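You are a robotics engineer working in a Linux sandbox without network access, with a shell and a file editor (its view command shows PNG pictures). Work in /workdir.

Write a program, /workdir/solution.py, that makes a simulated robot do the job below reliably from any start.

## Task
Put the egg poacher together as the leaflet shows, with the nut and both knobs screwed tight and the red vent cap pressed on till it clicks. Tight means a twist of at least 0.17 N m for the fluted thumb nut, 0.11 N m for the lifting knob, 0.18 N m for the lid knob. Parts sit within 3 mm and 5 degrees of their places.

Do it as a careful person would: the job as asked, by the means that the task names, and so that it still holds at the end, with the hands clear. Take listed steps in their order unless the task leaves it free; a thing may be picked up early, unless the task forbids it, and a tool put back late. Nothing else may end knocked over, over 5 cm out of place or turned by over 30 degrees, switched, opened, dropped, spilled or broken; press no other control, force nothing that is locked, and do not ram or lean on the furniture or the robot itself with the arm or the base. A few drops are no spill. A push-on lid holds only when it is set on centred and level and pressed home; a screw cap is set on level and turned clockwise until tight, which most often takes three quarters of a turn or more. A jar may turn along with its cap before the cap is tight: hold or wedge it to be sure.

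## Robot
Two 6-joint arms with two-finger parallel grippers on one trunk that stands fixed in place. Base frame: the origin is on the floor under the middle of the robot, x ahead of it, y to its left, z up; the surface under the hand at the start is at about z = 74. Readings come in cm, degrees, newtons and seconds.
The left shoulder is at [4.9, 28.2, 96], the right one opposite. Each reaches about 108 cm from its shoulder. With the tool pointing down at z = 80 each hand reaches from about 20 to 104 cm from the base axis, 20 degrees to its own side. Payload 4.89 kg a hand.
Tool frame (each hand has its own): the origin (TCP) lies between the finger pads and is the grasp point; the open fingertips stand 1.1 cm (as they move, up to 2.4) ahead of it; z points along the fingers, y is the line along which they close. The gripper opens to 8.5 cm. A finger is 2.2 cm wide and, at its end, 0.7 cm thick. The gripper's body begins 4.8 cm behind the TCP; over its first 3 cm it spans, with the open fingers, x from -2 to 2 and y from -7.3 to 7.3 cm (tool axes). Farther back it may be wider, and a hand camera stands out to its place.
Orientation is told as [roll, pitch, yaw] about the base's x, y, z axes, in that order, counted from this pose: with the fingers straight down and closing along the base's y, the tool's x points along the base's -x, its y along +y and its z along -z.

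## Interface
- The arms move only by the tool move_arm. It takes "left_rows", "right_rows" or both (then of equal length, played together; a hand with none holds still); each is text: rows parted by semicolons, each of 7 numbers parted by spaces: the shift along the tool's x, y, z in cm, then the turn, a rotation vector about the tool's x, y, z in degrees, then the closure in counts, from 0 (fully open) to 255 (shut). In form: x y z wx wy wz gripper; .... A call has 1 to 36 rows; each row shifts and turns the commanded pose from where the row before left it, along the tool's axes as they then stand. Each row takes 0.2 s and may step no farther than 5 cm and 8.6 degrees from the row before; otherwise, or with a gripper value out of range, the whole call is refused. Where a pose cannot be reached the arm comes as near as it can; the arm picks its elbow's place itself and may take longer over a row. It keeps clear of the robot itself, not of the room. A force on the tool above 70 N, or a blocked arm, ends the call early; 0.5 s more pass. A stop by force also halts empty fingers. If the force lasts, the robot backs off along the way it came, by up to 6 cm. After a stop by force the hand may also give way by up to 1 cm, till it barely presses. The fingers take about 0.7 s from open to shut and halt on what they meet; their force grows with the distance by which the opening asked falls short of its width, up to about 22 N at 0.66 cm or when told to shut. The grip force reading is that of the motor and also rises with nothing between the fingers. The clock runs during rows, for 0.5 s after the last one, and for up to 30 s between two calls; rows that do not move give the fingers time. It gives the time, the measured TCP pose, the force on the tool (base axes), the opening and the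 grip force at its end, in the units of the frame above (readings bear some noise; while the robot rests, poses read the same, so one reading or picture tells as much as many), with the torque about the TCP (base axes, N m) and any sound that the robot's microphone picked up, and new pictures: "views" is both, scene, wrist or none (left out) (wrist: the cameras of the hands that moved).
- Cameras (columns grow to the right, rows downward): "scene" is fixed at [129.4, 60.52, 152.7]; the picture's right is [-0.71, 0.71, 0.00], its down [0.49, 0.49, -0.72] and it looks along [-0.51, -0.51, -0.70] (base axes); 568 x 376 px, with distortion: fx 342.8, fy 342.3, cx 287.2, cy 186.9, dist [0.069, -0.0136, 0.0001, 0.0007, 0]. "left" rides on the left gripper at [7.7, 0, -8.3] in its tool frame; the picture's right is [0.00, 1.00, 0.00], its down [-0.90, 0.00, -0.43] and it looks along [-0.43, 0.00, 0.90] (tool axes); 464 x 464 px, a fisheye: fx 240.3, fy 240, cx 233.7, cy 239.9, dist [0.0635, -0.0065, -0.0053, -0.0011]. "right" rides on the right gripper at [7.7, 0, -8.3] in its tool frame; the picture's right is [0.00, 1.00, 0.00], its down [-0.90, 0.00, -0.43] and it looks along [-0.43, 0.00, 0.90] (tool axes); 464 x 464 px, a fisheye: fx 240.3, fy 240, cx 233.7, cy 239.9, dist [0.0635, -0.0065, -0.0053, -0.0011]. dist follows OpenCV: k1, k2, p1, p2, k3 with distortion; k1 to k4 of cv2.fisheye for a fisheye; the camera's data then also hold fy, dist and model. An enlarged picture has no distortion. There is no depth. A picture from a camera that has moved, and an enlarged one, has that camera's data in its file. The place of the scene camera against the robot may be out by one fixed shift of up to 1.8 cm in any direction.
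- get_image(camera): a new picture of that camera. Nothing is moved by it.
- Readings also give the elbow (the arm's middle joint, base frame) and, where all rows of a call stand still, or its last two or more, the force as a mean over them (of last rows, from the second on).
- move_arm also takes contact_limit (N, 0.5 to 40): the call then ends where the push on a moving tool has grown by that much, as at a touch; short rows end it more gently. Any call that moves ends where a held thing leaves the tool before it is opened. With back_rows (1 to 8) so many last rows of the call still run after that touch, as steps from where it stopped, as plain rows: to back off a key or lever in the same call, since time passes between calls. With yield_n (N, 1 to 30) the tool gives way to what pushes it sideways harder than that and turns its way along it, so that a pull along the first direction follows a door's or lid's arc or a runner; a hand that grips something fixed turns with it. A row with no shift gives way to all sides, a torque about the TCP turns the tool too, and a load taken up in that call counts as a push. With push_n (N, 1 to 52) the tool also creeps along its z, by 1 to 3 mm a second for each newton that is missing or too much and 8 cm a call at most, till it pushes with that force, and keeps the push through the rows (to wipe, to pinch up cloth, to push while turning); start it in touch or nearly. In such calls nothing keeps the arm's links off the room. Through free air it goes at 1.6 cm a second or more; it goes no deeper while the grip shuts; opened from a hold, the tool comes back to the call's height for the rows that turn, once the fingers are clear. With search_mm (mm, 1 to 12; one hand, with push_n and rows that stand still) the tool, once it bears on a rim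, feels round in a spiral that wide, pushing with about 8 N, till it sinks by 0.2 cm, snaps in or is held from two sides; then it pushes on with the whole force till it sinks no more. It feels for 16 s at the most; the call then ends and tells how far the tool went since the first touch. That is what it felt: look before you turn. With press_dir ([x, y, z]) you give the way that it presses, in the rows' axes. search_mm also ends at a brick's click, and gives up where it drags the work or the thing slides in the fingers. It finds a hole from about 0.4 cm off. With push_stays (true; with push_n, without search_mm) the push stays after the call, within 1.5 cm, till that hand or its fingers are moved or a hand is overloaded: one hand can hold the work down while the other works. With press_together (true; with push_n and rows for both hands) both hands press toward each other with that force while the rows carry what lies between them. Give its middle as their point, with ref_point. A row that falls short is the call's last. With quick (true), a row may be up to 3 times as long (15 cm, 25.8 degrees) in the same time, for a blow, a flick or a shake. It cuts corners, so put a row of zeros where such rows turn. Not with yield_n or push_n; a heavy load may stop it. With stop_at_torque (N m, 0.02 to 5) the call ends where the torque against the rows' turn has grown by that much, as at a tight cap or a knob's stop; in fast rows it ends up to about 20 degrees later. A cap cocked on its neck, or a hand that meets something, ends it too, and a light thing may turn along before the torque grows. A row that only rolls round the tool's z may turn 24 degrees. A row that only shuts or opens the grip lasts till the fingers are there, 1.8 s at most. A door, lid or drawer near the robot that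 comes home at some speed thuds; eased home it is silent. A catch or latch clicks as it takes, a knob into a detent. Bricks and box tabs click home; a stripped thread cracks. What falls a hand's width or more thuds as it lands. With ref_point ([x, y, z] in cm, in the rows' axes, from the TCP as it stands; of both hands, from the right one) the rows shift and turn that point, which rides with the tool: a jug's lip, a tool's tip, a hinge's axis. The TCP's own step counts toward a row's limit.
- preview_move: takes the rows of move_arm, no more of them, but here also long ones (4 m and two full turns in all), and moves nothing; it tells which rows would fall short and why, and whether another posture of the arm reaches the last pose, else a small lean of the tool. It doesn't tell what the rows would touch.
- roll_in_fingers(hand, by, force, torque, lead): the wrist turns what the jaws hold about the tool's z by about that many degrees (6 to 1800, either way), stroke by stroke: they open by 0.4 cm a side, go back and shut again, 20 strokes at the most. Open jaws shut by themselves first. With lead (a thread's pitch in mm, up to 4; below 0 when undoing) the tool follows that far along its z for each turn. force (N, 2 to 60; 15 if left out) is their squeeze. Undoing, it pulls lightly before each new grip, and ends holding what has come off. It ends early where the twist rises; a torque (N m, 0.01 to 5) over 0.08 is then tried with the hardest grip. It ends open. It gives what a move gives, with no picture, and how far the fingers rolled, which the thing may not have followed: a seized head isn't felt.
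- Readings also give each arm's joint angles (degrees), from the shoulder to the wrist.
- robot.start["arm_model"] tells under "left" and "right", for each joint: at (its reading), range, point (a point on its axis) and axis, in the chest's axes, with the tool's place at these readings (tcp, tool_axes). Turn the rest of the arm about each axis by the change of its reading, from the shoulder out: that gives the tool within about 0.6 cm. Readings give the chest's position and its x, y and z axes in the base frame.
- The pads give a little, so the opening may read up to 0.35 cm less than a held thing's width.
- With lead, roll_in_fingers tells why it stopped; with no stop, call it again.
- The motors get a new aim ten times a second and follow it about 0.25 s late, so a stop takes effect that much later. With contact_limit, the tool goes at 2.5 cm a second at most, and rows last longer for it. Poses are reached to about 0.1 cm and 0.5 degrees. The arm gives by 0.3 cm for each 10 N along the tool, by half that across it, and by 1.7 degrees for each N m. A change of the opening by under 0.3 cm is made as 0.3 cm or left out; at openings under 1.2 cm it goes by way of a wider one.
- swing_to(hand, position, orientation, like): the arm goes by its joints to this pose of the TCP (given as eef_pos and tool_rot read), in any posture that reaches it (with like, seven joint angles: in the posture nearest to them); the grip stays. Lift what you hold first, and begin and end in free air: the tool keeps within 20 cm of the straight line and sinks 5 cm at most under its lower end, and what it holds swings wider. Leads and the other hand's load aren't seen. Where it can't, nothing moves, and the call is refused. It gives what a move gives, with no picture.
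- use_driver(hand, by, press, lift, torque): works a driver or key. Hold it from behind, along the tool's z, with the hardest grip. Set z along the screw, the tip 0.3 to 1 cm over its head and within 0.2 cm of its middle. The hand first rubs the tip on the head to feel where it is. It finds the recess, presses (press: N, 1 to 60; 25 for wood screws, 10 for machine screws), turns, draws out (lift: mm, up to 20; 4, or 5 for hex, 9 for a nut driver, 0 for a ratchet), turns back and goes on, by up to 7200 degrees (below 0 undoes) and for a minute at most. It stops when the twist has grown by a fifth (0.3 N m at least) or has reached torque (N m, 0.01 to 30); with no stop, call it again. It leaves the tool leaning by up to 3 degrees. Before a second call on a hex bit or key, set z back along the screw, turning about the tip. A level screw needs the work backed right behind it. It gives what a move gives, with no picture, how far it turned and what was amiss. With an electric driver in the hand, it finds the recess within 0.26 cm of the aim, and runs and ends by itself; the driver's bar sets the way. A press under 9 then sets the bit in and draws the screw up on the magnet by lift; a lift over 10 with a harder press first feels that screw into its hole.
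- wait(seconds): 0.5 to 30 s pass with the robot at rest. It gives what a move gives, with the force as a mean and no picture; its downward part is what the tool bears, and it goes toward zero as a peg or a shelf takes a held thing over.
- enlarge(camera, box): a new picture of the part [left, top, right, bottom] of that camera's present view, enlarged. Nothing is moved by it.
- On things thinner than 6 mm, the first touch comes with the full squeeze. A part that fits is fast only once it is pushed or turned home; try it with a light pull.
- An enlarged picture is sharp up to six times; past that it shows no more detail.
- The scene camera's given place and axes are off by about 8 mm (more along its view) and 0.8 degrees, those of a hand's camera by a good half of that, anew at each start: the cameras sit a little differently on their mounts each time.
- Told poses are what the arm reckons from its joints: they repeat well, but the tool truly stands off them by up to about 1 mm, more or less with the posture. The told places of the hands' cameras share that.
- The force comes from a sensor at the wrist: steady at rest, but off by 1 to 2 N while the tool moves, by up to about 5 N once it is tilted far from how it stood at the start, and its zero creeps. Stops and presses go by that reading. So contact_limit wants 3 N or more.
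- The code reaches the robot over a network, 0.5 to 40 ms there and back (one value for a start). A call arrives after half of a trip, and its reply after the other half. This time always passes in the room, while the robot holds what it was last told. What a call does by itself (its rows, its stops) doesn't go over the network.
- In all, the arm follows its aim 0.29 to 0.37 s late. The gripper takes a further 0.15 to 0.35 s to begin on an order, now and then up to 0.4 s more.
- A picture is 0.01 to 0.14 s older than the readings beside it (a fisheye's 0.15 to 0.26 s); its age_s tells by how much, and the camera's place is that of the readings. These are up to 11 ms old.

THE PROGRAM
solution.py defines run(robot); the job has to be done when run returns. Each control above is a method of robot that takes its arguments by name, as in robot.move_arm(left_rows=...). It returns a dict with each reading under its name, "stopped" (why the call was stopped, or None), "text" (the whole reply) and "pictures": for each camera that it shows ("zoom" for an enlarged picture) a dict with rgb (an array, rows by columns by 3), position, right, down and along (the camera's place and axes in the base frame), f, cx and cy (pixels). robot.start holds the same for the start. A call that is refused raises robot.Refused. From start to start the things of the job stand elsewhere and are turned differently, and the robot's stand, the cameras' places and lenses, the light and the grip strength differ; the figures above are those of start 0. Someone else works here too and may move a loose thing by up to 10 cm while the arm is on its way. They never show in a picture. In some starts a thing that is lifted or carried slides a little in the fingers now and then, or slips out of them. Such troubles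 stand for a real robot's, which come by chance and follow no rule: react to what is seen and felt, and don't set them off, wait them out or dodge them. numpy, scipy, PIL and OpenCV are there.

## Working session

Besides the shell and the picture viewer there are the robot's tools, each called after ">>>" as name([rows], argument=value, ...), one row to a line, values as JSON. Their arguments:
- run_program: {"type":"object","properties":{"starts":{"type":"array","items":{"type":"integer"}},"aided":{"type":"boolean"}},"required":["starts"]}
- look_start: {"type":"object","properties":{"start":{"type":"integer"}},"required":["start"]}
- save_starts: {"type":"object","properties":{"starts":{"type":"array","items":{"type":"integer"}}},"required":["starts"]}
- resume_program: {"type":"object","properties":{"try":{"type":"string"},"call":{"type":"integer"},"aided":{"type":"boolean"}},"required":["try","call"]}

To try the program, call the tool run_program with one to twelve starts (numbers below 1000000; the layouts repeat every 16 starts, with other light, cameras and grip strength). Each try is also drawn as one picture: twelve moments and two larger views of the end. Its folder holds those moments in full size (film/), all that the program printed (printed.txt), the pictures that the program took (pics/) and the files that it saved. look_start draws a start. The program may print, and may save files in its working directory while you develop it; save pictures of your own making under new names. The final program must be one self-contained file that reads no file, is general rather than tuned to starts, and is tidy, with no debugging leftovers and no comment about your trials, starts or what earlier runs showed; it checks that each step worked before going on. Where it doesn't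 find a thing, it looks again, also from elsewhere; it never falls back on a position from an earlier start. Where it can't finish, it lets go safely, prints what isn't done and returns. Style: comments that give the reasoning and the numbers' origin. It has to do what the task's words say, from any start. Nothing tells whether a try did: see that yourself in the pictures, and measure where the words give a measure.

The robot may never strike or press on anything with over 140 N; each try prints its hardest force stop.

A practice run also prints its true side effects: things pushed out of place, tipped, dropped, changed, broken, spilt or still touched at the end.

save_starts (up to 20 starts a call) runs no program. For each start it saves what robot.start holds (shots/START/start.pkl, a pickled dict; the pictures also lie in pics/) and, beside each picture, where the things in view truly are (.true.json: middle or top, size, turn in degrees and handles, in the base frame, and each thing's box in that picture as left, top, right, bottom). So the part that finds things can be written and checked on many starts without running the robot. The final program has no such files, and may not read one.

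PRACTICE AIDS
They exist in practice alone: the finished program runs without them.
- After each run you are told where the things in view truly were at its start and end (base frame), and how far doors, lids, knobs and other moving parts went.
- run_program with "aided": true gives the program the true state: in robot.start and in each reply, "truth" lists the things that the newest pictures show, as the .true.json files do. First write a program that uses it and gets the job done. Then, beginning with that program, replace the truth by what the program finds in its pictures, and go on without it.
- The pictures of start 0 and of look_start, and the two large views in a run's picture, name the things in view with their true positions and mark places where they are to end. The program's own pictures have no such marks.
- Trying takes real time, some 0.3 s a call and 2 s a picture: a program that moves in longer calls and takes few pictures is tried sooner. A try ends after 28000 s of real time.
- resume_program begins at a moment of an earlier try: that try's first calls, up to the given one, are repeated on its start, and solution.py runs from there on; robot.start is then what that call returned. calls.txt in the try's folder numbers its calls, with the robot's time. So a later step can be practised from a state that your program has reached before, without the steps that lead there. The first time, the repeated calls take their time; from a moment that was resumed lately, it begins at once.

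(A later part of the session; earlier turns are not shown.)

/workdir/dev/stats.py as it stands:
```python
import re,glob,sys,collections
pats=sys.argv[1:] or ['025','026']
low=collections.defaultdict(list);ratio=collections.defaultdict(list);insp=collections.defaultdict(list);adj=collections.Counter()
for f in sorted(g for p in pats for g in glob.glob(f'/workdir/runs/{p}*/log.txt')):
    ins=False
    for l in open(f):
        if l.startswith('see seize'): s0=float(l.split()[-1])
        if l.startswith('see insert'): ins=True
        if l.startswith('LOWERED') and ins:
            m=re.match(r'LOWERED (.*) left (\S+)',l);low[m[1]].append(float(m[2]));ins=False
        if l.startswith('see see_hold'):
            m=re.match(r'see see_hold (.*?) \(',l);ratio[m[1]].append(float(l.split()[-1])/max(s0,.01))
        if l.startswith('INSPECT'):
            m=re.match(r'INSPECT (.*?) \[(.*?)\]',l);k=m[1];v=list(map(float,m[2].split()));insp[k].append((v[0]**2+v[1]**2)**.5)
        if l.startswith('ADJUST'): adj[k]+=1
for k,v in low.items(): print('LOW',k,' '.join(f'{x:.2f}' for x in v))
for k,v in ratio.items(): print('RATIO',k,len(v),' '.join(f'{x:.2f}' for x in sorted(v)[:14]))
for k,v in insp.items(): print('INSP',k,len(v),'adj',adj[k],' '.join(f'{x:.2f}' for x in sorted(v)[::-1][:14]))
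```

```bash
cd /workdir; python3 dev/stats.py 027; for f in runs/027*/log.txt; do grep -v "^  #\|^    ev" $f | grep -B7 "TROUBLE.*\(swung\|slid\)" | cut -c1-150 | sed "s|^|${f:14:2} |"; done
```

```text
LOW handle 0.05 0.02 0.04 2.43 2.34 -0.01 1.43 2.29 0.01 -0.10 2.25 -0.03 0.06 0.02 2.20 -0.07 0.02 -0.01
LOW nut 0.59 0.66 0.66 0.58 0.68 0.61 0.62 0.52
LOW trivet 0.14 0.09 0.08 0.15 5.99 0.16 0.14 0.36 0.41 3.07 0.18 0.10
LOW plate 0.11 2.50 0.07 0.07 0.04 0.08 0.08 0.06 0.06
LOW lifting knob 0.74 0.74 0.80 0.70 0.78 0.71 0.73 0.73
LOW cup 0.07 0.03 0.05 0.07 0.06 0.04 0.04 0.19 0.23 0.03 0.02 0.03 0.04 0.07 0.05 0.09 0.05 0.03 0.10 0.08 0.09 0.05 0.06 0.05 0.07 0.11 0.09 0.07 0.08 0.01 0.07 0.04 0.08
LOW lid 0.44 0.21 -0.02 0.00 -0.09 -0.02 -0.05 -0.03 0.37 0.03 0.02
LOW finger guard 0.12 0.08 0.10 0.13 0.08 0.05 0.06 0.03
LOW lid knob 0.58 0.57 0.62 0.60 0.59 0.58 0.59 0.59
LOW vent cap 0.12 0.13 0.61 0.16 0.59 0.08 0.09 0.68 0.73 0.78 0.09 0.12 0.14
INSP handle 8 adj 0 0.16 0.15 0.14 0.12 0.11 0.09 0.08 0.02
INSP nut 8 adj 0 0.11 0.09 0.09 0.08 0.07 0.06 0.04 0.02
INSP trivet 13 adj 5 0.24 0.23 0.22 0.20 0.17 0.13 0.13 0.12 0.10 0.08 0.07 0.07 0.03
INSP plate 8 adj 0 0.16 0.09 0.09 0.09 0.04 0.04 0.03 0.02
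INSP lifting knob 16 adj 7 0.11 0.10 0.10 0.10 0.09 0.09 0.09 0.09 0.08 0.08 0.08 0.07 0.06 0.06
INSP cup 33 adj 1 0.13 0.12 0.11 0.11 0.09 0.09 0.09 0.09 0.08 0.07 0.07 0.07 0.07 0.06
INSP lid 8 adj 0 0.13 0.13 0.12 0.09 0.09 0.06 0.05 0.02
INSP finger guard 8 adj 0 0.06 0.06 0.06 0.05 0.05 0.04 0.04 0.02
INSP lid knob 14 adj 6 0.10 0.08 0.07 0.06 0.06 0.06 0.04 0.04 0.03 0.03 0.02 0.02 0.01 0.01
INSP vent cap 16 adj 0 0.16 0.13 0.11 0.11 0.09 0.09 0.07 0.07 0.07 0.06 0.05 0.04 0.04 0.04
37 INSPECT cup [-0.07 -0.02 0.00 0.00 0.00 -0.77] -> None (5s)
37 STEP 9 lid call 529 t 1028.0
37 TAKE lid (86.49 -25.68 74.00 y-120.5 t0.0) right lean 0 cost 0.0 width 2.6 fits True
37 see seize lid (86.67 -25.78 74.00 y-121.1 t0.0) moved [-0.01 0.21 0.00 0.00 0.00 -0.61] share 0.60
37 see seize lid (86.57 -25.84 74.00 y-120.1 t0.0) moved [0.11 -0.06 0.00 0.00 0.00 0.99] share 0.62
37 hold vs grip [-0.13 -0.01 -0.06 0.10 -0.20 1.20] bias [-0.01 0.01 0.11 0.09 0.05 0.00] share 0.83 (18s)
37 slid 1.07 hold vs grip [-0.41 -0.02 -0.63 0.06 2.40 2.87] (1s)
37 TROUBLE in insert : the lid has slid in the fingers
50 see seize handle (74.06 38.50 73.93 y-29.8 t0.0) moved [-0.10 -0.02 0.00 0.00 0.00 0.01] share 0.87
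50 see seize handle (74.16 38.48 73.93 y-29.8 t0.0) moved [0.09 0.03 0.00 0.00 0.00 -0.04] share 0.82
50 hold vs grip [0.02 -0.02 0.01 -0.00 -0.10 -0.22] bias [0.00 -0.00 -0.01 -0.00 0.23 -0.02] share 0.83 (14s)
50 slid 0.06 hold vs grip [0.04 -0.01 0.03 -0.00 -0.44 -0.27] (1s)
50 see insert pan (79.17 -13.54 73.93 y89.6 t0.0) moved [-0.02 0.11 0.00 0.00 0.00 -0.34] share 0.80
50 LOWERED handle left 0.04 push 0.5 (13s)
50 slid 0.59 hold vs grip [-0.01 -0.04 0.27 0.00 1.55 -0.06] (2s)
50 TROUBLE in insert : the handle caught and swung in the fingers
50 --
50 see insert pan (79.16 -13.53 73.93 y89.6 t0.0) moved [-0.02 0.02 0.00 0.00 0.00 0.00] share 0.77
50 LOWERED handle left 2.34 push 0.8 (5s)
50 slid 0.07 hold vs grip [0.14 -0.02 -0.06 0.20 0.01 0.33] (1s)
50 slid 0.06 hold vs grip [0.13 0.00 -0.05 0.20 0.09 0.19] (1s)
50 see insert pan (79.17 -13.53 73.93 y89.6 t0.0) moved [-0.00 -0.01 0.00 0.00 0.00 -0.01] share 0.78
50 LOWERED handle left -0.01 push 1.3 (11s)
50 slid 1.21 hold vs grip [0.07 -0.01 -0.06 0.21 -5.48 0.21] (1s)
50 TROUBLE in insert : the handle caught and swung in the fingers
50 --
50 see seize cup (60.13 25.67 73.93 y-178.2 t0.0) moved [-0.03 -0.05 0.00 0.00 0.00 -0.29] share 0.68
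50 see seize cup (60.15 25.66 73.93 y-178.8 t0.0) moved [-0.01 0.01 0.00 0.00 0.00 -0.66] share 0.99
50 hold vs grip [0.01 -0.03 0.04 0.21 -0.10 -1.01] bias [0.00 0.00 -0.00 -0.00 -0.00 0.01] share 1.00 (14s)
50 slid 0.23 hold vs grip [0.03 -0.03 0.12 0.19 -2.57 -1.01] (1s)
50 see insert plate (79.13 -13.36 77.58 y90.1 t0.0) moved [-0.14 0.04 0.00 0.00 0.00 -0.81] share 0.92
50 LOWERED cup left 0.19 push 0.4 (12s)
50 slid 1.42 hold vs grip [-0.11 -0.03 -0.96 0.32 12.69 1.21] (1s)
50 TROUBLE in insert : the cup caught and swung in the fingers
52 see seize handle (77.54 25.36 73.99 y71.2 t0.0) moved [0.23 0.12 0.00 0.00 0.00 -0.07] share 0.96
52 see seize handle (77.44 25.43 73.99 y70.8 t0.0) moved [0.03 0.11 0.00 0.00 0.00 -0.32] share 0.84
52 hold vs grip [0.04 -0.07 0.07 -0.00 -0.10 -0.76] bias [-0.00 -0.00 0.00 -0.00 0.08 -0.01] share 0.82 (12s)
52 slid 0.04 hold vs grip [0.06 -0.07 0.05 -0.00 0.05 -0.76] (1s)
52 see insert pan (68.91 5.03 73.99 y89.6 t0.0) moved [-0.02 0.11 0.00 0.00 0.00 -0.51] share 0.73
52 LOWERED handle left 2.25 push -0.5 (6s)
52 slid 0.79 hold vs grip [0.02 -0.05 0.10 0.03 3.28 0.72] (1s)
52 TROUBLE in insert : the handle caught and swung in the fingers
53 see seize trivet (48.50 35.09 73.94 y47.2 t0.0) moved [-0.07 -0.05 0.00 0.00 0.00 0.03] share 0.95
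53 see seize trivet (48.45 35.03 73.94 y47.1 t0.0) moved [-0.07 -0.01 0.00 0.00 0.00 -0.08] share 0.91
53 hold vs grip [-0.08 0.06 -0.05 -0.10 -0.30 -0.62] bias [0.05 -0.01 -0.06 -0.08 -0.30 0.01] share 0.96 (18s)
53 slid 0.35 hold vs grip [-0.24 0.06 -0.34 -0.10 -0.42 -0.42] (1s)
53 see insert pan (79.06 0.04 73.94 y90.4 t0.0) moved [-0.07 0.08 0.00 0.00 0.00 0.10] share 0.85
53 LOWERED trivet left 5.99 push 0.5 (5s)
53 slid 1.32 hold vs grip [-0.29 0.06 -0.63 -0.08 5.61 -0.41] (1s)
53 TROUBLE in insert : the trivet caught and swung in the fingers
55 see seize lid (94.28 -17.40 73.94 y104.3 t0.0) moved [-0.15 -0.05 0.00 0.00 0.00 -0.29] share 0.89
55 see seize lid (94.23 -17.47 73.94 y103.7 t0.0) moved [-0.05 0.07 0.00 0.00 0.00 -0.57] share 0.82
55 hold vs grip [-0.06 -0.04 -0.09 -0.12 -0.10 -0.72] bias [0.00 0.00 0.05 -0.01 -0.04 -0.00] share 0.86 (14s)
55 slid 0.04 hold vs grip [-0.04 -0.04 -0.12 -0.12 -0.16 -0.71] (1s)
55 see insert pan (84.10 10.01 73.94 y88.9 t0.0) moved [-0.02 -0.11 0.00 0.00 0.00 -0.21] share 0.84
55 LOWERED lid left -0.05 push 1.4 (9s)
55 slid 0.70 hold vs grip [-0.07 -0.04 0.03 -0.12 1.26 2.56] (1s)
55 TROUBLE in insert : the lid caught and swung in the fingers
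56 see insert pan (56.00 15.20 74.01 y86.4 t0.0) moved [0.01 0.07 0.00 0.00 0.00 0.16] share 0.78
56 LOWERED handle left 2.20 push 0.6 (6s)
56 slid 0.14 hold vs grip [0.14 0.01 0.08 0.00 0.11 0.55] (1s)
56 slid 0.18 hold vs grip [0.16 0.00 0.06 0.00 0.28 0.57] (1s)
56 see insert pan (56.01 15.21 74.01 y86.4 t0.0) moved [0.01 -0.01 0.00 0.00 0.00 -0.01] share 0.80
56 LOWERED handle left -0.07 push 2.0 (12s)
56 slid 1.76 hold vs grip [0.06 0.01 1.08 -0.02 3.68 -1.05] (1s)
56 TROUBLE in insert : the handle caught and swung in the fingers
56 --
56 see insert pan (55.98 15.16 74.01 y85.5 t0.0) moved [0.00 -0.01 0.00 0.00 0.00 -0.05] share 0.75
56 LOWERED trivet left 0.41 push 0.2 (8s)
56 slid 0.25 hold vs grip [-0.22 0.00 -0.06 0.20 -0.48 -0.22] (1s)
56 slid 0.27 hold vs grip [-0.21 0.00 -0.08 0.20 -0.57 -0.31] (1s)
56 see insert pan (55.99 15.14 74.01 y85.6 t0.0) moved [-0.02 -0.01 0.00 0.00 0.00 0.06] share 0.72
56 LOWERED trivet left 3.07 push 0.7 (8s)
56 slid 2.88 hold vs grip [-0.29 0.01 -0.99 0.25 14.64 -0.36] (1s)
56 TROUBLE in insert : the trivet caught and swung in the fingers
57 EXAMINED True (68.77 42.35 73.98 y-126.1 t0.0) fallen False (24s)
57 FOUND (68.77 42.35 73.98 y-126.1 t0.0) (28s)
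57 TAKE handle (72.05 -3.82 73.98 y-89.8 t0.0) left lean 0 cost 0.0 width 2.45 fits True
57 see seize handle (72.03 -3.80 73.98 y-89.7 t0.0) moved [-0.02 -0.02 0.00 0.00 0.00 0.04] share 0.86
57 see seize handle (71.94 -3.79 73.98 y-89.4 t0.0) moved [-0.01 -0.09 0.00 0.00 0.00 0.34] share 0.83
57 hold vs grip [-0.04 0.02 0.03 -0.10 -0.10 0.50] bias [-0.02 0.00 0.07 0.00 0.40 0.04] share 0.82 (19s)
57 slid 1.08 hold vs grip [-0.23 0.05 0.56 -0.12 2.20 -1.21] (1s)
57 TROUBLE in insert : the handle has slid in the fingers
```

```bash
cd /workdir && ls && wc -l src/* && cat build.py && cat src/00_head* src/10_geom*
```

```text
build.py
dev
pics
runs
shots
solution.py
src
src_bak_ctx7
src_bak_ctx9
start0
    13 src/00_head.py
    79 src/10_geom.py
   152 src/20_shape.py
   263 src/25_parts.py
   254 src/30_view.py
   179 src/35_find.py
   101 src/40_arm.py
   158 src/45_hand.py
   358 src/50_plan.py
   330 src/60_work.py
   160 src/70_fit.py
   451 src/80_job.py
  2498 total
import sys,glob
s=''.join(open(f).read() for f in sorted(glob.glob('/workdir/src/[0-9]*.py'))).rstrip()+'\n'
for f in sys.argv[1:]: s+=open('/workdir/dev/'+f+'.py').read()
open('/workdir/solution.py','w').write(s)
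compile(s,'solution.py','exec')
import copy
import itertools
import math
from collections import namedtuple
from contextlib import suppress
from functools import cached_property, lru_cache

import cv2
import numpy as np
from scipy.spatial import ConvexHull
from scipy.spatial.transform import Rotation


# ----------------------------------------------------------------------------
# Poses: 4x4 matrices in the base frame; lengths in cm, angles in degrees
# ----------------------------------------------------------------------------

# The tool's axes at roll = pitch = yaw = 0, as the interface defines them.
TOOL_DOWN = np.diag([-1.0, 1.0, -1.0, 1.0])


def shift(x=0.0, y=0.0, z=0.0):
    T = np.eye(4)
    T[:3, 3] = x, y, z
    return T


def turn(x=0.0, y=0.0, z=0.0):
    """The pose that turns by this rotation vector."""
    T = np.eye(4)
    T[:3, :3] = cv2.Rodrigues(np.radians([x, y, z]))[0]
    return T


def level(x, y, z, yaw=0.0):
    """An upright pose."""
    c, s = math.cos(math.radians(yaw)), math.sin(math.radians(yaw))
    return np.array([[c, -s, 0, x], [s, c, 0, y], [0, 0, 1, z], [0, 0, 0, 1.0]])


def tool_pose(point, yaw, lean=0.0):
    """Fingers down; with lean they point that far toward the heading yaw."""
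    return level(*point, yaw) @ turn(y=-lean) @ TOOL_DOWN


def inv(T):
    out = np.eye(4)
    out[:3, :3] = T[:3, :3].T
    out[:3, 3] = -T[:3, :3].T @ T[:3, 3]
    return out


def raised(poses, height):
    return shift(z=height) @ poses


def apply(T, points):
    return np.asarray(points, float) @ T[:3, :3].T + T[:3, 3]


def nudge(six):
    """The pose of a small shift and rotation vector."""
    return shift(*six[:3]) @ turn(*six[3:])


def six_of(T):
    return np.r_[T[:3, 3], Rotation.from_matrix(T[:3, :3]).as_rotvec(degrees=True)]


def wrap(angle, period=360.0):
    return (angle + period / 2) % period - period / 2


def yaw_of(T):
    """The heading of a part or tool, from its y axis, which a lean leaves alone."""
    return math.degrees(math.atan2(-T[0, 1], T[1, 1]))


def tilt_of(T):
    return math.degrees(math.acos(np.clip(T[2, 2], -1, 1)))


def gap(A, B):
    """How far apart two poses are: (cm, degrees)."""
    d = six_of(inv(A) @ B)
    return np.linalg.norm(d[:3]), np.linalg.norm(d[3:])


def flat_gap(A, B):
    return math.hypot(A[0, 3] - B[0, 3], A[1, 3] - B[1, 3])
```

```bash
cd /workdir && cat src/70_fit*
```

```text
# ----------------------------------------------------------------------------
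# Handling: taking a part, seeing how it lies in the fingers, setting it down
# ----------------------------------------------------------------------------

def in_fingers(hold):
    """How a held part can stray: it slides along the pads and swings about the
    line through them; across them it can only seem to move."""
    x, y, z = hold[:3, :3].T
    swing = np.r_[np.cross(apply(hold, (0, 0, 1)), y) * math.radians(1), y]
    return np.array([np.r_[0.15 * x, 0, 0, 0], np.r_[0.15 * z, 0, 0, 0], 1.5 * swing,
                     np.r_[0.03 * y, 0, 0, 0], np.r_[0, 0, 0, 0.5 * z]]).T


class Handler(Surveyor):
    def seize(self, part, hand, grip):
        """Grips a part and sees how it lies in the fingers."""
        kind, planned = part.kind, part.pose
        back = planned @ grip.hold @ shift(z=-BACK_OFF)
        sweep = 180 if kind in (CUP, LID, NUT, LIFTING_KNOB) else 10
        part.misses.append((hand, planned @ grip.hold))      # unless all goes well
        if self.screens(part, (back @ hand.camera)[:3, 3])[1] > 0.6 or not part.loose:
            self.travel(hand, back, grip.opening)
            self.measure(hand, part, sweep=sweep)
        else:                # from there it is hidden, so it is measured first from another side
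            self.measure(self.go_to_see(part.middle, 18 + kind.shape.radius, part=part), part, sweep=sweep)
            self.travel(hand, back, grip.opening)
        far, angle = gap(planned, part.pose)
        if angle > 35 or (far > 0.5 or angle > 4) and self.table_costs(hand, part, part.pose, [grip])[0] == np.inf:
            raise Trouble(f"the {kind.name} needs another grip")
        self.grasp(hand, part, grip, part.pose @ grip.hold)
        part.misses = []
        # The fingers have centred the part, and turned it if it has flats.
        views = self.views_of(hand, part, 0.7)
        pose, share = locate(kind, views, part.pose, 0.5, 25 * (kind is PLATE), on_the_level(part.pose))
        if share > LEAST_SHARE:
            part.pose = pose
        hand.part, hand.grip, hand.hold = part, grip, inv(part.pose) @ hand.pose
        pose, share = fit(kind.shape, views, part.pose, in_fingers(hand.hold))
        hand.taken = hand.hold, inv(part.pose) @ pose, share

    def take(self, part, hand, grip):
        self.seize(part, hand, grip)
        hand.line(hand.aim @ shift(z=-BACK_OFF), 0.8)
        self.check_hold(hand)

    def grasp(self, hand, part, grip, tool):
        """Comes in along the fingers and shuts them; backs out if they meet anything or nothing."""
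        hand.settle(tool @ shift(z=1 - BACK_OFF))
        if not hand.line(tool, 0.5, contact_limit=TOUCH + 2)["stopped"] and gap(hand.pose, tool)[0] < 0.5:
            if gap(hand.pose, tool)[0] > 0.15:
                hand.settle(tool)
            hand.move_fingers(0)
            # The pads give by up to 0.35 cm, and a cup gripped across its rim gives too.
            if 0.92 * grip.width - 0.35 < hand.opening < grip.width + 0.35:
                return
            hand.move_fingers(grip.opening)
        hand.line(tool @ shift(z=-BACK_OFF), 0.8)
        part.lost = part.loose
        if part.loose:
            self.look_around(tool[:3, 3])
        raise Trouble(f"the {part.kind.name} was not gripped")

    def see_hold(self, hand):
        """Sees how the held part lies now; gives by how much it has slid since it was taken (cm).
        The same fit was made then, so the fit's own error cancels."""
        self.check_hold(hand)
        shape, (hold, bias, first_share) = hand.part.kind.shape, hand.taken
        expected, views = hand.pose @ inv(hold), self.views_of(hand, hand.part, 1.0)
        pose, share = fit(shape, views, expected, in_fingers(hold))
        if share < 0.85 * first_share:
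            grain = max(0.1, shape.radius / 45)
            steps = math.degrees(1.3 * grain / shape.radius) * np.arange(-9, 10)
            turned = [hand.pose @ turn(y=swing, z=spin) @ inv(hold) for swing in steps[abs(steps) < 15] for spin in steps[abs(steps) < 5]]
            found = ranked(shape, views, turned, 1.0, grain, 80, hand.pose[:3, [0, 2]].T)[0]
            searched = fit(shape, views, found, in_fingers(hold))
            pose, share = searched if searched[1] > share + 0.05 else (pose, share)
        if share < 0.55 * first_share:
            return np.inf
        hand.hold = bias @ inv(pose) @ hand.pose
        return np.linalg.norm(apply(hand.held_pose, shape.corners) - apply(expected, shape.corners), axis=1).max()

    def lower(self, hand, goal, height, beyond=0.25):
        """Lowers the held part from height above goal till it touches; gives the height that is left."""
        above, hand.tare = raised(goal @ hand.hold, height), None
        if not hand.line(above, 0.5, contact_limit=TOUCH + 2)["stopped"]:
            hand.settle(above)
            self.check_hold(hand)
            hand.tare = hand.force
            hand.line(raised(hand.aim, -height - beyond), max(0.1, (height + beyond) / 35), contact_limit=TOUCH)
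        self.check_hold(hand)
        return hand.held_pose[2, 3] - goal[2, 3]

    def let_go(self, hand, back):
        """Opens without pressing, and draws the hand away to the pose back."""
        hand.part.pose = hand.held_pose
        if hand.tare is not None and hand.push > 3:
            hand.line(raised(hand.aim, -GIVE[2] * (1 - hand.push)))
        hand.move_fingers(hand.grip.opening)
        hand.part = hand.tare = None
        hand.line(back, 0.8, still=1)

    def touch_down(self, hand, pose):
        """Brings the held part down on the table at pose, by touch. Gives whether it lies as planned."""
        kind, back = hand.part.kind, pose @ hand.hold @ shift(z=-BACK_OFF)
        self.travel(hand, back)
        seen = self.see_hold(hand) < np.inf
        left = self.lower(hand, pose, 1.5, 0.6)
        # If its hold is not known, an early touch may also be its own hanging edge.
        if left > (1.0 if seen else 1.0 + 0.25 * kind.shape.radius):
            self.blocked.append(apply(pose, kind.shape.corners))
            hand.line(back, 0.5)
            raise Trouble("something lies on the spot")
        return seen and abs(left) < 0.4

    def put_down(self, hand, pose, doubted=False):
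        """Sets the held part on the table; a doubted or tilted one is then looked at from all sides."""
        part = hand.part
        part.lost = not self.touch_down(hand, pose) or doubted or tilt_of(pose) > 1
        self.let_go(hand, hand.pose @ shift(z=-BACK_OFF))
        part.pose, part.fallen = level(*part.pose[:2, 3], self.table, yaw_of(part.pose)), False
        if not part.lost and self.screens(part, (hand.pose @ hand.camera)[:3, 3])[1] > 0.6:
            self.measure(hand, part, sweep=10)

    def park(self, hand, doubted=True):
        """Sets what the hand holds on a free spot near by."""
        hand.part.pose = hand.held_pose
        move = self.stand(hand.part, [Move(0, hand, hand.grip._replace(hold=hand.hold), None)])
        self.put_down(hand, move.goal, doubted)

    def stand_up(self, part):
        part.lost = True         # if no grip is found, it is looked at anew
        move = self.stand(part, self.takes(part))
        part.lost = False
        self.take(part, move.hand, move.grip)
        self.put_down(move.hand, move.goal, True)

    def empty(self, hand):
        self.check_hold(hand)
        if hand.part and hand.part.base:      # it may be on its thread
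            self.let_go(hand, raised(hand.pose, BACK_OFF))
        elif hand.part:
            self.park(hand)

    def put_right(self):
        """Empties the hands, looks for what was missed, and stands up what has fallen."""
        for hand in self.hands:
            self.empty(hand)
        if any(part.lost and not part.loose for part in self.parts):
            self.find_pan_again()
        for _ in range(6):
            for part in self.parts:
                if part.lost:
                    self.find_again(part)
            fallen = [part for part in self.parts if part.fallen]
            if not fallen:
                return
            self.stand_up(fallen[0])
        raise Trouble(f"the {fallen[0].kind.name} can't be stood up")
```

```bash
cd /workdir && cat src/80_job*
```

```text
# ----------------------------------------------------------------------------
# The job
# ----------------------------------------------------------------------------

# The stud's radius, height over the seat and pitch (cm) are measured; tight (N m) is the task's. The
# trivet and the lid would turn along, so they are pressed down (N) while the thread runs and as it tightens.
Thread = namedtuple("Thread", "radius height pitch tight running_push tightening_push")
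# seats are poses in the frame of the part named by on. The part is brought in
# rise cm above its seat and can first touch entry cm above it. It is in if it
# comes to rest between the heights rests; a tapered cup then drops by itself.
Step = namedtuple("Step", "kind on seats rise entry rests thread", defaults=[(-0.25, 0.25), None])


def any_turn(x, z):
    return [level(x, 0, z, a) for a in ALL_ROUND]


CUP_STEP = Step(CUP, PLATE, [level(0, 0, -2.3, a) @ shift(HOLE_RING) for a in HOLES], 8.0, 3.2, (-0.25, 0.6))
STEPS = [
    Step(HANDLE, PAN, [HANDLE_SEAT], 4.5, 2.4),
    Step(NUT, PAN, any_turn(13.6, 6.2), 3.5, 0.8, (0.4, 1.0), Thread(0.3, 0.8, 0.11, 0.17, 2, 2)),
    Step(TRIVET, PAN, [level(0, 0, 0.4, a) for a in (0, 120, 240)], 8.5, 6.7),
    Step(PLATE, TRIVET, [level(0, 0, 3.25, a) for a in (0, 90, 180, 270)], 5.5, 3.4),
    Step(LIFTING_KNOB, PLATE, any_turn(0, 1.85), 4.0, 0.8, (0.4, 1.0), Thread(0.395, 0.7, 0.12, 0.11, 8, 18)),
    CUP_STEP, CUP_STEP, CUP_STEP, CUP_STEP,
    Step(LID, PAN, [level(0, 0, 6.3, VENT)], 4.0, 0.9),
    Step(GUARD, LID, any_turn(0, 4.82), 5.0, 2.1),
    Step(LID_KNOB, LID, any_turn(0, 6.02), 4.0, 0.9, (0.3, 1.0), Thread(0.39, 0.88, 0.12, 0.18, 11, 24)),
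    Step(CAP, LID, any_turn(6.0, 3.02), 4.0, 1.1, (-0.2, 0.45)),
]
STEP_OF = {step.kind: step for step in STEPS}
SEATED = 0.25            # cm; the task allows 0.3
MOST_SLIDE = 0.45        # cm; a part that has slid farther is set down and taken anew
MOST_SHIFT, MOST_TURN = 0.15, 2.5        # half of what the task allows
SIDE_STEP = 0.12         # cm; about what a chamfer makes up for
SIDE_STEPS = [(0, 0), (0, 0), (1, 0), (-1, 0), (0, 1), (0, -1), (0, 0), (1, 1), (-1, -1), (1, -1), (-1, 1)]
ROLL_A_ROW = 20          # degrees; 24 are allowed
HARD_GRIP = 3.0          # the cost from which a grip is so strained that the part is better swept nearer
ATTEMPTS = 14           # at one step, counting its checks
TABLE = 74.0             # the stated height; the survey measures it


class Fitter(Handler):
    def place_of(self, kind):
        """Where a part sits in the finished poacher."""
        step = STEP_OF.get(kind)
        return self.place_of(step.on) @ step.seats[0] if step else self.the(PAN).pose

    def goal_of(self, step):
        poses = self.place_of(step.on) @ np.array(step.seats)
        taken = [rider.pose for rider in self.the(step.on).riders if rider.kind is step.kind]
        free = np.array([pose for pose in poses if all(flat_gap(pose, other) > 2 for other in taken)])
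        return Goal(free, raised(free, step.rise), [g for g in step.kind.grips if g.fits], step.thread is not None)

    def shut_in(self, kind):
        """The loose parts that this one, in its place, would touch or make hard to grip."""
        later = self.supposing([p for p in self.parts if p.kind is not kind] + [Part(kind, self.place_of(kind))])
        for part in self.parts:
            if part.loose and part.kind is not kind:
                apart = later.the(kind).distance(apply(part.pose, part.kind.shape.corners)).min()
                if apart < 1.5 or (apart < 15 and later.ease(part) > max(2.5, self.ease(part) + 0.3)):
                    yield part

    def aside(self, part):
        return self.detour(part, part.pose, self.goal_of(STEP_OF[part.kind]))

    def next_move(self, parts, goal):
        """The next move that brings one of parts toward the goal: the part to move,
        the move, and whether it ends at the goal."""
        moves = [(part, move, True) for part in parts if (move := self.direct(part, part.pose, goal))]
        moves = moves or [(part, move, False) for part in parts if (move := self.detour(part, part.pose, goal))]
        if moves:
            return min(moves, key=lambda option: option[1].cost)
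        for other in sorted(self.parts, key=lambda other: flat_gap(other.pose, parts[0].pose)):
            if other.loose and other is not parts[0] and flat_gap(other.pose, parts[0].pose) < 30:
                without = self.supposing([part for part in self.parts if part is not other])
                if without.ease(parts[0]) < np.inf and (move := self.aside(other)):
                    return other, move, False
        return parts[0], self.stand(parts[0], self.takes(parts[0])), False

    def fetch(self, kind, goal):
        """Takes a part with a grip that suits the goal; gives the hand and the pose to go to."""
        for _ in range(8):
            self.put_right()
            part, move, final = self.next_move([part for part in self.parts if part.kind is kind and part.loose], goal)
            self.take(part, move.hand, move.grip)
            if final:
                return move.hand, move.goal
            self.put_down(move.hand, move.goal)
        raise Trouble(f"the {kind.name} could not be brought within reach")

    def make_room(self, kind):
        """Moves away the loose parts that this one would shut in."""
        for part in list(self.shut_in(kind)):
            if move := self.aside(part):
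                self.take(part, move.hand, move.grip)
                self.put_down(move.hand, move.goal)

    def sweep_in(self):
        """While the handle is still loose, pushes into reach with it what lies too far off."""
        for part in self.parts:
            while (part.loose and part.kind not in (HANDLE, TRIVET) and part.swept < 3
                   and self.ease_alone(part, part.pose) > HARD_GRIP and (goal := self.sweeps(part))):
                part.swept += 1
                hand, start = self.fetch(HANDLE, goal)
                stroke = goal.entries[self.goal_costs(hand, hand.part, hand.grip, goal).argmin()] @ inv(start)
                self.touch_down(hand, start)
                # It glides just over the table, so as to catch even a flat part.
                hand.line(raised(hand.pose, 0.12 - GIVE[2] * hand.push), still=1)
                hand.line(stroke @ hand.aim, 0.4, contact_limit=2 * TOUCH)
                part.pose, part.lost = stroke @ part.pose, True
                hand.line(shift(*-0.15 * stroke[:3, 3]) @ raised(hand.aim, 0.3), 0.5)
                hand.line(hand.aim @ shift(z=-BACK_OFF))
                self.park(hand, False)
                self.put_right()

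    def look_pose(self, hand, kind, hover):
        """From where the hand sees the seat. The handle hides the pins below it and
        the lid the whole pan, so these two are held to one side."""
        if kind is HANDLE:
            poses = np.array([hover @ shift(y=y) for y in (5, -5)])
        elif kind is LID:
            axis = level(*self.the(PAN).pose[:3, 3])
            aside = shift(*(-10 * hover[:3, 0] * [1, 1, 0] + 8 * UP)) @ hover
            poses = np.array([axis @ turn(z=a) @ inv(axis) @ aside for a in sorted(range(-180, 180, 30), key=abs)])
        else:
            return hover
        costs = self.pose_costs(hand, poses, hand.opening, [hand.part], self.load_of(hand))
        return poses[np.argmin(costs + 0.15 * np.arange(len(poses)))]

    def find_stud(self, hand, thread, seat):
        """A thread must be met within 0.15 cm, so the seat is corrected by a close-up of its stud alone."""
        shape = Shape([stud(thread.radius, 0, thread.height)], floor=-1)
        views = [hand.close_up(apply(seat, shape.corners))]
        found, share = fit(shape, views, search(shape, views, [seat], 0.45, 0.03), np.eye(6, 2) * 0.1, (3, 2.5))
        return found if share > 0.5 else seat

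    def insert(self, hand, step, seat):
        """Lines the held part up with its seat by sight, and lowers it in; what catches is tried again."""
        part, kind, base = hand.part, step.kind, self.the(step.on)
        for _ in range(6):
            self.travel(hand, self.look_pose(hand, kind, raised(base.pose @ seat @ hand.hold, step.rise)))
            if self.see_hold(hand) > MOST_SLIDE:
                raise Trouble(f"the {kind.name} has slid in the fingers")
            before = base.pose
            focus = (base.pose @ seat)[:3, 3] + min(step.entry, 2.4) * UP
            self.measure(hand, base, 1.0, 0, None if step.thread or step.on is PAN else focus)
            if kind is LID:      # the bit of rim in view only shows that the pan is still there
                base.move(before)
            goal = self.find_stud(hand, step.thread, base.pose @ seat) if step.thread else base.pose @ seat
            goal = shift(*part.allowance) @ goal
            if kind in (HANDLE, LID):
                self.travel(hand, raised(goal @ hand.hold, step.rise))
            left = self.lower(hand, goal, step.entry + 0.4)
            # A long part that catches at one end swings in the fingers before the push grows.
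            swung = kind.shape.radius > 3 and MOST_SLIDE < self.see_hold(hand) < np.inf
            if step.rests[0] < left < step.rests[1] and not swung:
                return
            self.allow_for_catch(hand)
            hand.line(raised(hand.pose, step.rise - left), 0.5)
            if swung:
                raise Trouble(f"the {kind.name} caught and swung in the fingers")
        raise Trouble(f"the {kind.name} does not go in")

    def allow_for_catch(self, hand):
        """A wall or a chamfer pushes the hand the way that the part should go. Without
        such a push, the next tries go once more by sight and then a little to each side."""
        part, pushed = hand.part, np.zeros(2) if hand.tare is None else (hand.force - hand.tare)[:2]
        part.catches += 1
        if np.linalg.norm(pushed) > 1.3 and np.linalg.norm(part.allowance) < 2.5 * SIDE_STEP:
            part.allowance = part.allowance + SIDE_STEP * pushed / np.linalg.norm(pushed)
        else:
            part.allowance = SIDE_STEP * np.array(SIDE_STEPS[part.catches % len(SIDE_STEPS)])

    def free_roll(self, hand, way):
        """How far the wrist can roll from here, clockwise (way 1) or back (-1)."""
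        angles = np.arange(5, 340, 5)
        poses = np.array([hand.aim @ turn(z=way * a) for a in angles])
        q, ok = hand.arm.solve(poses)
        # Where the arm has little room already, it is enough not to lose any.
        room = self.arm_room(hand, q, hand.grip.opening, [hand.part])
        ok &= room > min(LEAST_ROOM, room[0] - 0.1)
        return 5 * int(np.argmin(np.r_[ok, False]))

    def regrip(self, hand, tool):
        """Opens, rolls back as far as the wrist can by whole flats, and shuts again about tool."""
        period = hand.part.kind.period or 5
        unloaded = raised(hand.aim, GIVE[2] * hand.push)
        hand.play([unloaded])
        hand.move_fingers(hand.grip.opening)
        hand.tare = None
        angle = self.free_roll(hand, -1) // period * period
        rows = math.ceil(angle / ROLL_A_ROW)
        hand.play([hand.aim @ turn(z=-angle * k / rows) for k in range(1, rows + 1)], still=1)
        hand.settle(tool_pose(tool, yaw_of(hand.pose)))
        hand.tare, zero = hand.force, hand.torque[2]
        hand.move_fingers(0)
        self.check_hold(hand)
        return zero

    def start_thread(self, hand, thread):
        """The first stroke goes about the part's own axis, however it lies in the fingers."""
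        # The fingers centre it between them; any offset seen that way is the camera's error.
        hand.hold = hand.hold @ shift(y=inv(hand.hold)[1, 3])
        axis = level(*hand.held_pose[:3, 3])
        first = raised(hand.aim, GIVE[2] * (hand.push - min(thread.running_push, 5)))
        angles = np.arange(8, self.free_roll(hand, 1), 8)
        hand.play([first] + [axis @ level(0, 0, -thread.pitch * a / 360, -a) @ inv(axis) @ first for a in angles],
                  stop_at_torque=0.12)
        self.check_hold(hand)

    def screw(self, hand, thread):
        """Runs the held nut or knob down its thread, stroke by stroke, and tightens it."""
        part, lift = hand.part, hand.grip.hold[2, 3]
        x, y, height = hand.held_pose[:3, 3] + lift * UP
        home = (part.base.pose @ part.seat)[2, 3] + lift
        hand.hold = hand.grip.hold
        # Every thread is home within seven turns.
        for _ in range(16):
            zero = self.regrip(hand, (x, y, max(height, home)))
            pressed = raised(hand.aim, -GIVE[2] * thread.running_push)
            angle = self.free_roll(hand, 1)
            angles = np.linspace(0, angle, math.ceil(angle / ROLL_A_ROW) + 1)
            reply = hand.play([pressed] + [pressed @ level(0, 0, thread.pitch * a / 360, a) for a in angles],
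                              stop_at_torque=min(0.65 * thread.tight, 0.09))
            height = hand.pose[2, 3]
            if reply["stopped"] or height < home + 0.05:
                if self.free_roll(hand, 1) < 45:
                    zero = self.regrip(hand, (x, y, max(height, home)))
                if self.tighten(hand, thread, zero):
                    if height > home + SEATED + 0.1:
                        self.unscrew(hand, thread)
                        raise Trouble(f"the {part.kind.name} was stuck above its seat")
                    part.fast = True
                    return
        raise Trouble(f"the {part.kind.name} does not get tight")

    def unscrew(self, hand, thread):
        """Turns the held nut or knob back till it comes off."""
        hand.play([raised(hand.aim, GIVE[2] * hand.push)])
        hand.tare = None
        for _ in range(2):
            hand.call("roll_in_fingers", hand=hand.name, by=-1800, lead=-10 * thread.pitch, force=30)
            if hand.opening < hand.grip.width + 0.3:
                hand.part.part_from_base()
                hand.line(raised(hand.pose, 3), 0.5)
                return

    def tighten(self, hand, thread, zero):
        """Turns on by small steps, reading the twist at rest, till it is well over
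        the task's figure: the reading is uncertain by 0.03 N m."""
        aim = raised(hand.aim, GIVE[2] * (hand.push - thread.tightening_push))
        twists = []
        for angle in range(0, 42, 3):
            hand.play([aim @ turn(z=angle)], still=2)
            twists.append(hand.torque[2] - zero)
            if twists[-1] > thread.tight + 0.06:
                return True
        if hand.part.kind is NUT and max(twists) > 0.1:
            # The fingers slip on the nut at about this twist; this control squeezes harder.
            hand.play([raised(hand.aim, GIVE[2] * hand.push)])
            hand.heard, hand.tare = "", None
            hand.call("roll_in_fingers", hand=hand.name, by=120, lead=10 * thread.pitch, torque=thread.tight + 0.08)
            hand.tare = hand.force
            return "torque asked for" in hand.heard
        return max(twists) > thread.tight + 0.035

    def press_cap(self, cap):
        """Presses the cap home with the shut fingertips, harder by steps, till it snaps on."""
        tip = cap.pose[:3, 3] + (tip_ahead(0) + CAP.shape.corners[:, 2].max()) * UP
        tools = np.array([tool_pose(tip, yaw) for yaw in ALL_ROUND])
        options = [(cost + gap(hand.pose, tool)[1] / 200 + flat_gap(hand.pose, tool) / 50, hand, tool)
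                   for hand in self.hands for cost, tool in zip(self.pose_costs(hand, tools, 0, [cap]), tools)]
        _, hand, tool = min(options, key=lambda option: option[0])
        self.travel(hand, raised(tool, 4), 0)
        hand.settle(raised(tool, 1.8))
        hand.tare, hand.heard = hand.force, ""
        hand.line(raised(tool, -0.2), 0.1, contact_limit=TOUCH)
        # Push fits take up to 45 N, so a cap that bears more without a sound is on already.
        for _ in range(10):
            cap.fast = "snap" in hand.heard or "click" in hand.heard or hand.push > 48
            if cap.fast or hand.pose[2, 3] < tool[2, 3] - 0.6:
                break
            hand.line(raised(hand.aim, -GIVE[2] * min(10, 53 - hand.push)), 0.1, still=2)
        cap.fast &= abs(hand.pose[2, 3] - tool[2, 3]) < SEATED + 0.1
        hand.line(raised(hand.pose, 4), 0.4)
        hand.tare = None

    def install(self, step):
        """Brings a part to its place and leaves it there."""
        if step.kind is HANDLE:
            self.sweep_in()
        if step.kind in (HANDLE, LID):
            self.make_room(step.kind)
        hand, place = self.fetch(step.kind, self.goal_of(step))
        part, base, seat = hand.part, self.the(step.on), inv(self.place_of(step.on)) @ place
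        try:
            self.insert(hand, step, seat)
        except Trouble:
            # Dropped over the pan, the trivet may land in its place, where a search could hardly tell it from the floor.
            if step.kind is TRIVET and part.lost and flat_gap(part.pose, place) < 12:
                part.pose, part.lost = base.pose @ seat, False
                part.join(base, step.seats[0])
            raise
        part.join(base, seat if step.kind is CUP else step.seats[0])
        if step.thread:
            self.start_thread(hand, step.thread)
            self.screw(hand, step.thread)
        self.leave_seated(hand)

    def leave_seated(self, hand):
        part = hand.part
        self.let_go(hand, raised(hand.pose, BACK_OFF))
        part.pose = part.base.pose @ part.seat

    def best_grip(self, part, poses, spins=False):
        """The hand and grip that can take a seated part through these poses."""
        goal = Goal(poses, raised(poses, BACK_OFF), [g for g in part.kind.grips if g.fits and g.cost < 0.8], spins)
        options = [(self.goal_costs(hand, part, grip, goal).max() + grip.cost + flat_gap(hand.pose, part.pose) / 50, hand, grip)
                   for hand in self.hands for grip in goal.grips]
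        cost, hand, grip = min(options, key=lambda option: option[0])
        if cost == np.inf:
            raise Trouble(f"the {part.kind.name} can't be gripped where it sits")
        return hand, grip

    def finish(self, part):
        """Makes sure that a part sits as it should, and puts right what doesn't."""
        thread = STEP_OF[part.kind].thread
        for _ in range(5):
            correction = self.inspect(part)
            if thread and not part.fast:
                hand, grip = self.best_grip(part, part.pose[None], True)
                self.seize(part, hand, grip)
                hand.tare = hand.force
                self.screw(hand, thread)
                self.leave_seated(hand)
            elif part.kind is CAP and not part.fast:
                self.press_cap(part)
            elif correction:
                self.adjust(part, correction)
            else:
                part.checked = True
                return
        raise Trouble(f"the {part.kind.name} does not sit as it should")

    def see_seated(self, hand, part):
        """Measures a fitted part and what it sits on; gives whether it is there."""
        kind, base, pan = part.kind, part.base, self.the(PAN)
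        if self.the(LID).loose:
            self.measure(hand, pan, 1.0)
        if base is not pan:
            self.measure(hand, base, 1.0, 180 * (kind in (LIFTING_KNOB, LID_KNOB)))
        views = self.views_of(hand, part, 1.0)
        pose, _ = locate(kind, views, part.pose, 0.8, 180 if STEP_OF[kind].thread or kind is TRIVET else 10,
                         DROOPING if kind is HANDLE else UPRIGHT)
        there = shows(part, views, pose) and flat_gap(pose, base.pose @ part.seat) < 0.6
        if there:
            part.pose = level(*pose[:2, 3], part.pose[2, 3], yaw_of(pose))
        return there or part.fast and kind is not CAP        # a tight thread has been felt, and needs no picture

    def inspect(self, part):
        """Looks at a fitted part from above, if need be from two sides. Gives the shift and turn that
        would set it straight, or None if it is. With a knob that is the part which it holds
        fast: tightening may have turned that along."""
        kind, base = part.kind, part.base
        judged = base if kind in (LIFTING_KNOB, LID_KNOB) else part
        point = judged.middle if kind is HANDLE else np.r_[judged.pose[:2, 3], judged.middle[2]]
        hand = self.go_to_see(point, 20 + judged.kind.shape.radius)
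        if not (self.see_seated(hand, part)
                or self.see_seated(self.go_to_see(point, 20 + judged.kind.shape.radius, yaw_of(hand.pose) + 90), part)):
            part.part_from_base()
            part.lost = True
            raise Trouble(f"the {kind.name} is not in its place")
        if kind is CUP and self.correction(base):      # the cup has turned the plate
            self.the(LIFTING_KNOB).checked = False
        if kind in (TRIVET, PLATE, CUP):
            return self.correction(part, base.pose @ part.seat, kind is TRIVET)
        return self.correction(base) if judged is base else None

    def correction(self, part, place=None, shifts=True):
        """The shift and turn that bring a part to its place, or None if they are small.
        A part that hangs in a hole or on a stud can only be turned."""
        place = self.place_of(part.kind) if place is None else place
        off = (place - part.pose)[:2, 3] * shifts
        angle = wrap(yaw_of(place) - yaw_of(part.pose), part.kind.period)
        return (off, angle) if abs(angle) > MOST_TURN or np.linalg.norm(off) > MOST_SHIFT else None

    def adjust(self, part, correction):
        """Grips a seated part, lifts it a little with what hangs on it, and sets it straight."""
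        off, angle = correction
        shares = np.linspace(0, 1, math.ceil(abs(angle) / 15) + 2)
        poses = np.array([shift(*off * k) @ part.pose @ turn(z=angle * k) for k in shares])
        hand, grip = self.best_grip(part, poses)
        tools = poses @ grip.hold
        self.travel(hand, tools[0] @ shift(z=-BACK_OFF), grip.opening)
        self.grasp(hand, part, grip, tools[0])
        lifted = raised(tools, 0.25)
        hand.line(lifted[0], 0.1)
        hand.play([pose for a, b in zip(lifted, lifted[1:]) for pose in straight(a, b, 0.1, 5)], still=1)
        hand.line(tools[-1], 0.1, still=1, contact_limit=TOUCH + 2)
        hand.move_fingers(grip.opening)
        hand.line(raised(hand.pose, BACK_OFF), 0.8)
        judged = part.base if STEP_OF[part.kind].thread else part
        judged.move(poses[-1] @ inv(part.pose) @ judged.pose)

    def to_do(self):
        """The leaflet's steps whose parts have not been seen to sit as they should, each with its part if it is on."""
        joined, steps = [part for part in self.parts if part.base], []
        for step in STEPS:
            part = next((part for part in joined if part.kind is step.kind), None)
            joined = [other for other in joined if other is not part]
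            steps += [(step, part)] * (part is None or not part.checked)
        return steps

    def assemble(self):
        """Works through the leaflet; after any trouble it takes up the first open step again."""
        attempts, fewest = 0, len(STEPS)
        while steps := self.to_do():
            if len(steps) < fewest:
                attempts, fewest = 0, len(steps)
            (step, part), attempts = steps[0], attempts + 1
            if attempts > ATTEMPTS:
                raise Trouble(f"the {step.kind.name} could not be fitted")
            try:
                self.put_right()
                if part and part.base:
                    self.finish(part)
                else:
                    self.install(step)
            except Trouble as trouble:
                print(f"Trying again, since {trouble}.")

    def clear_hands(self):
        """Lets go of what is still held, and takes the hands away."""
        for hand in self.hands:
            try:
                self.empty(hand)
                self.rest(hand)
            except Trouble:
                hand.line(hand.aim @ shift(z=-2 * BACK_OFF), contact_limit=2 * TOUCH)


def run(robot):
    fitter = Fitter([Hand(robot, name) for name in ("left", "right")], TABLE)
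    try:
        fitter.survey()
        fitter.assemble()
        print("The egg poacher is put together.")
    except Trouble as trouble:
        print(f"Stopped, since {trouble}. Not done:", ", ".join(step.kind.name for step, _ in fitter.to_do()))
    fitter.clear_hands()
```

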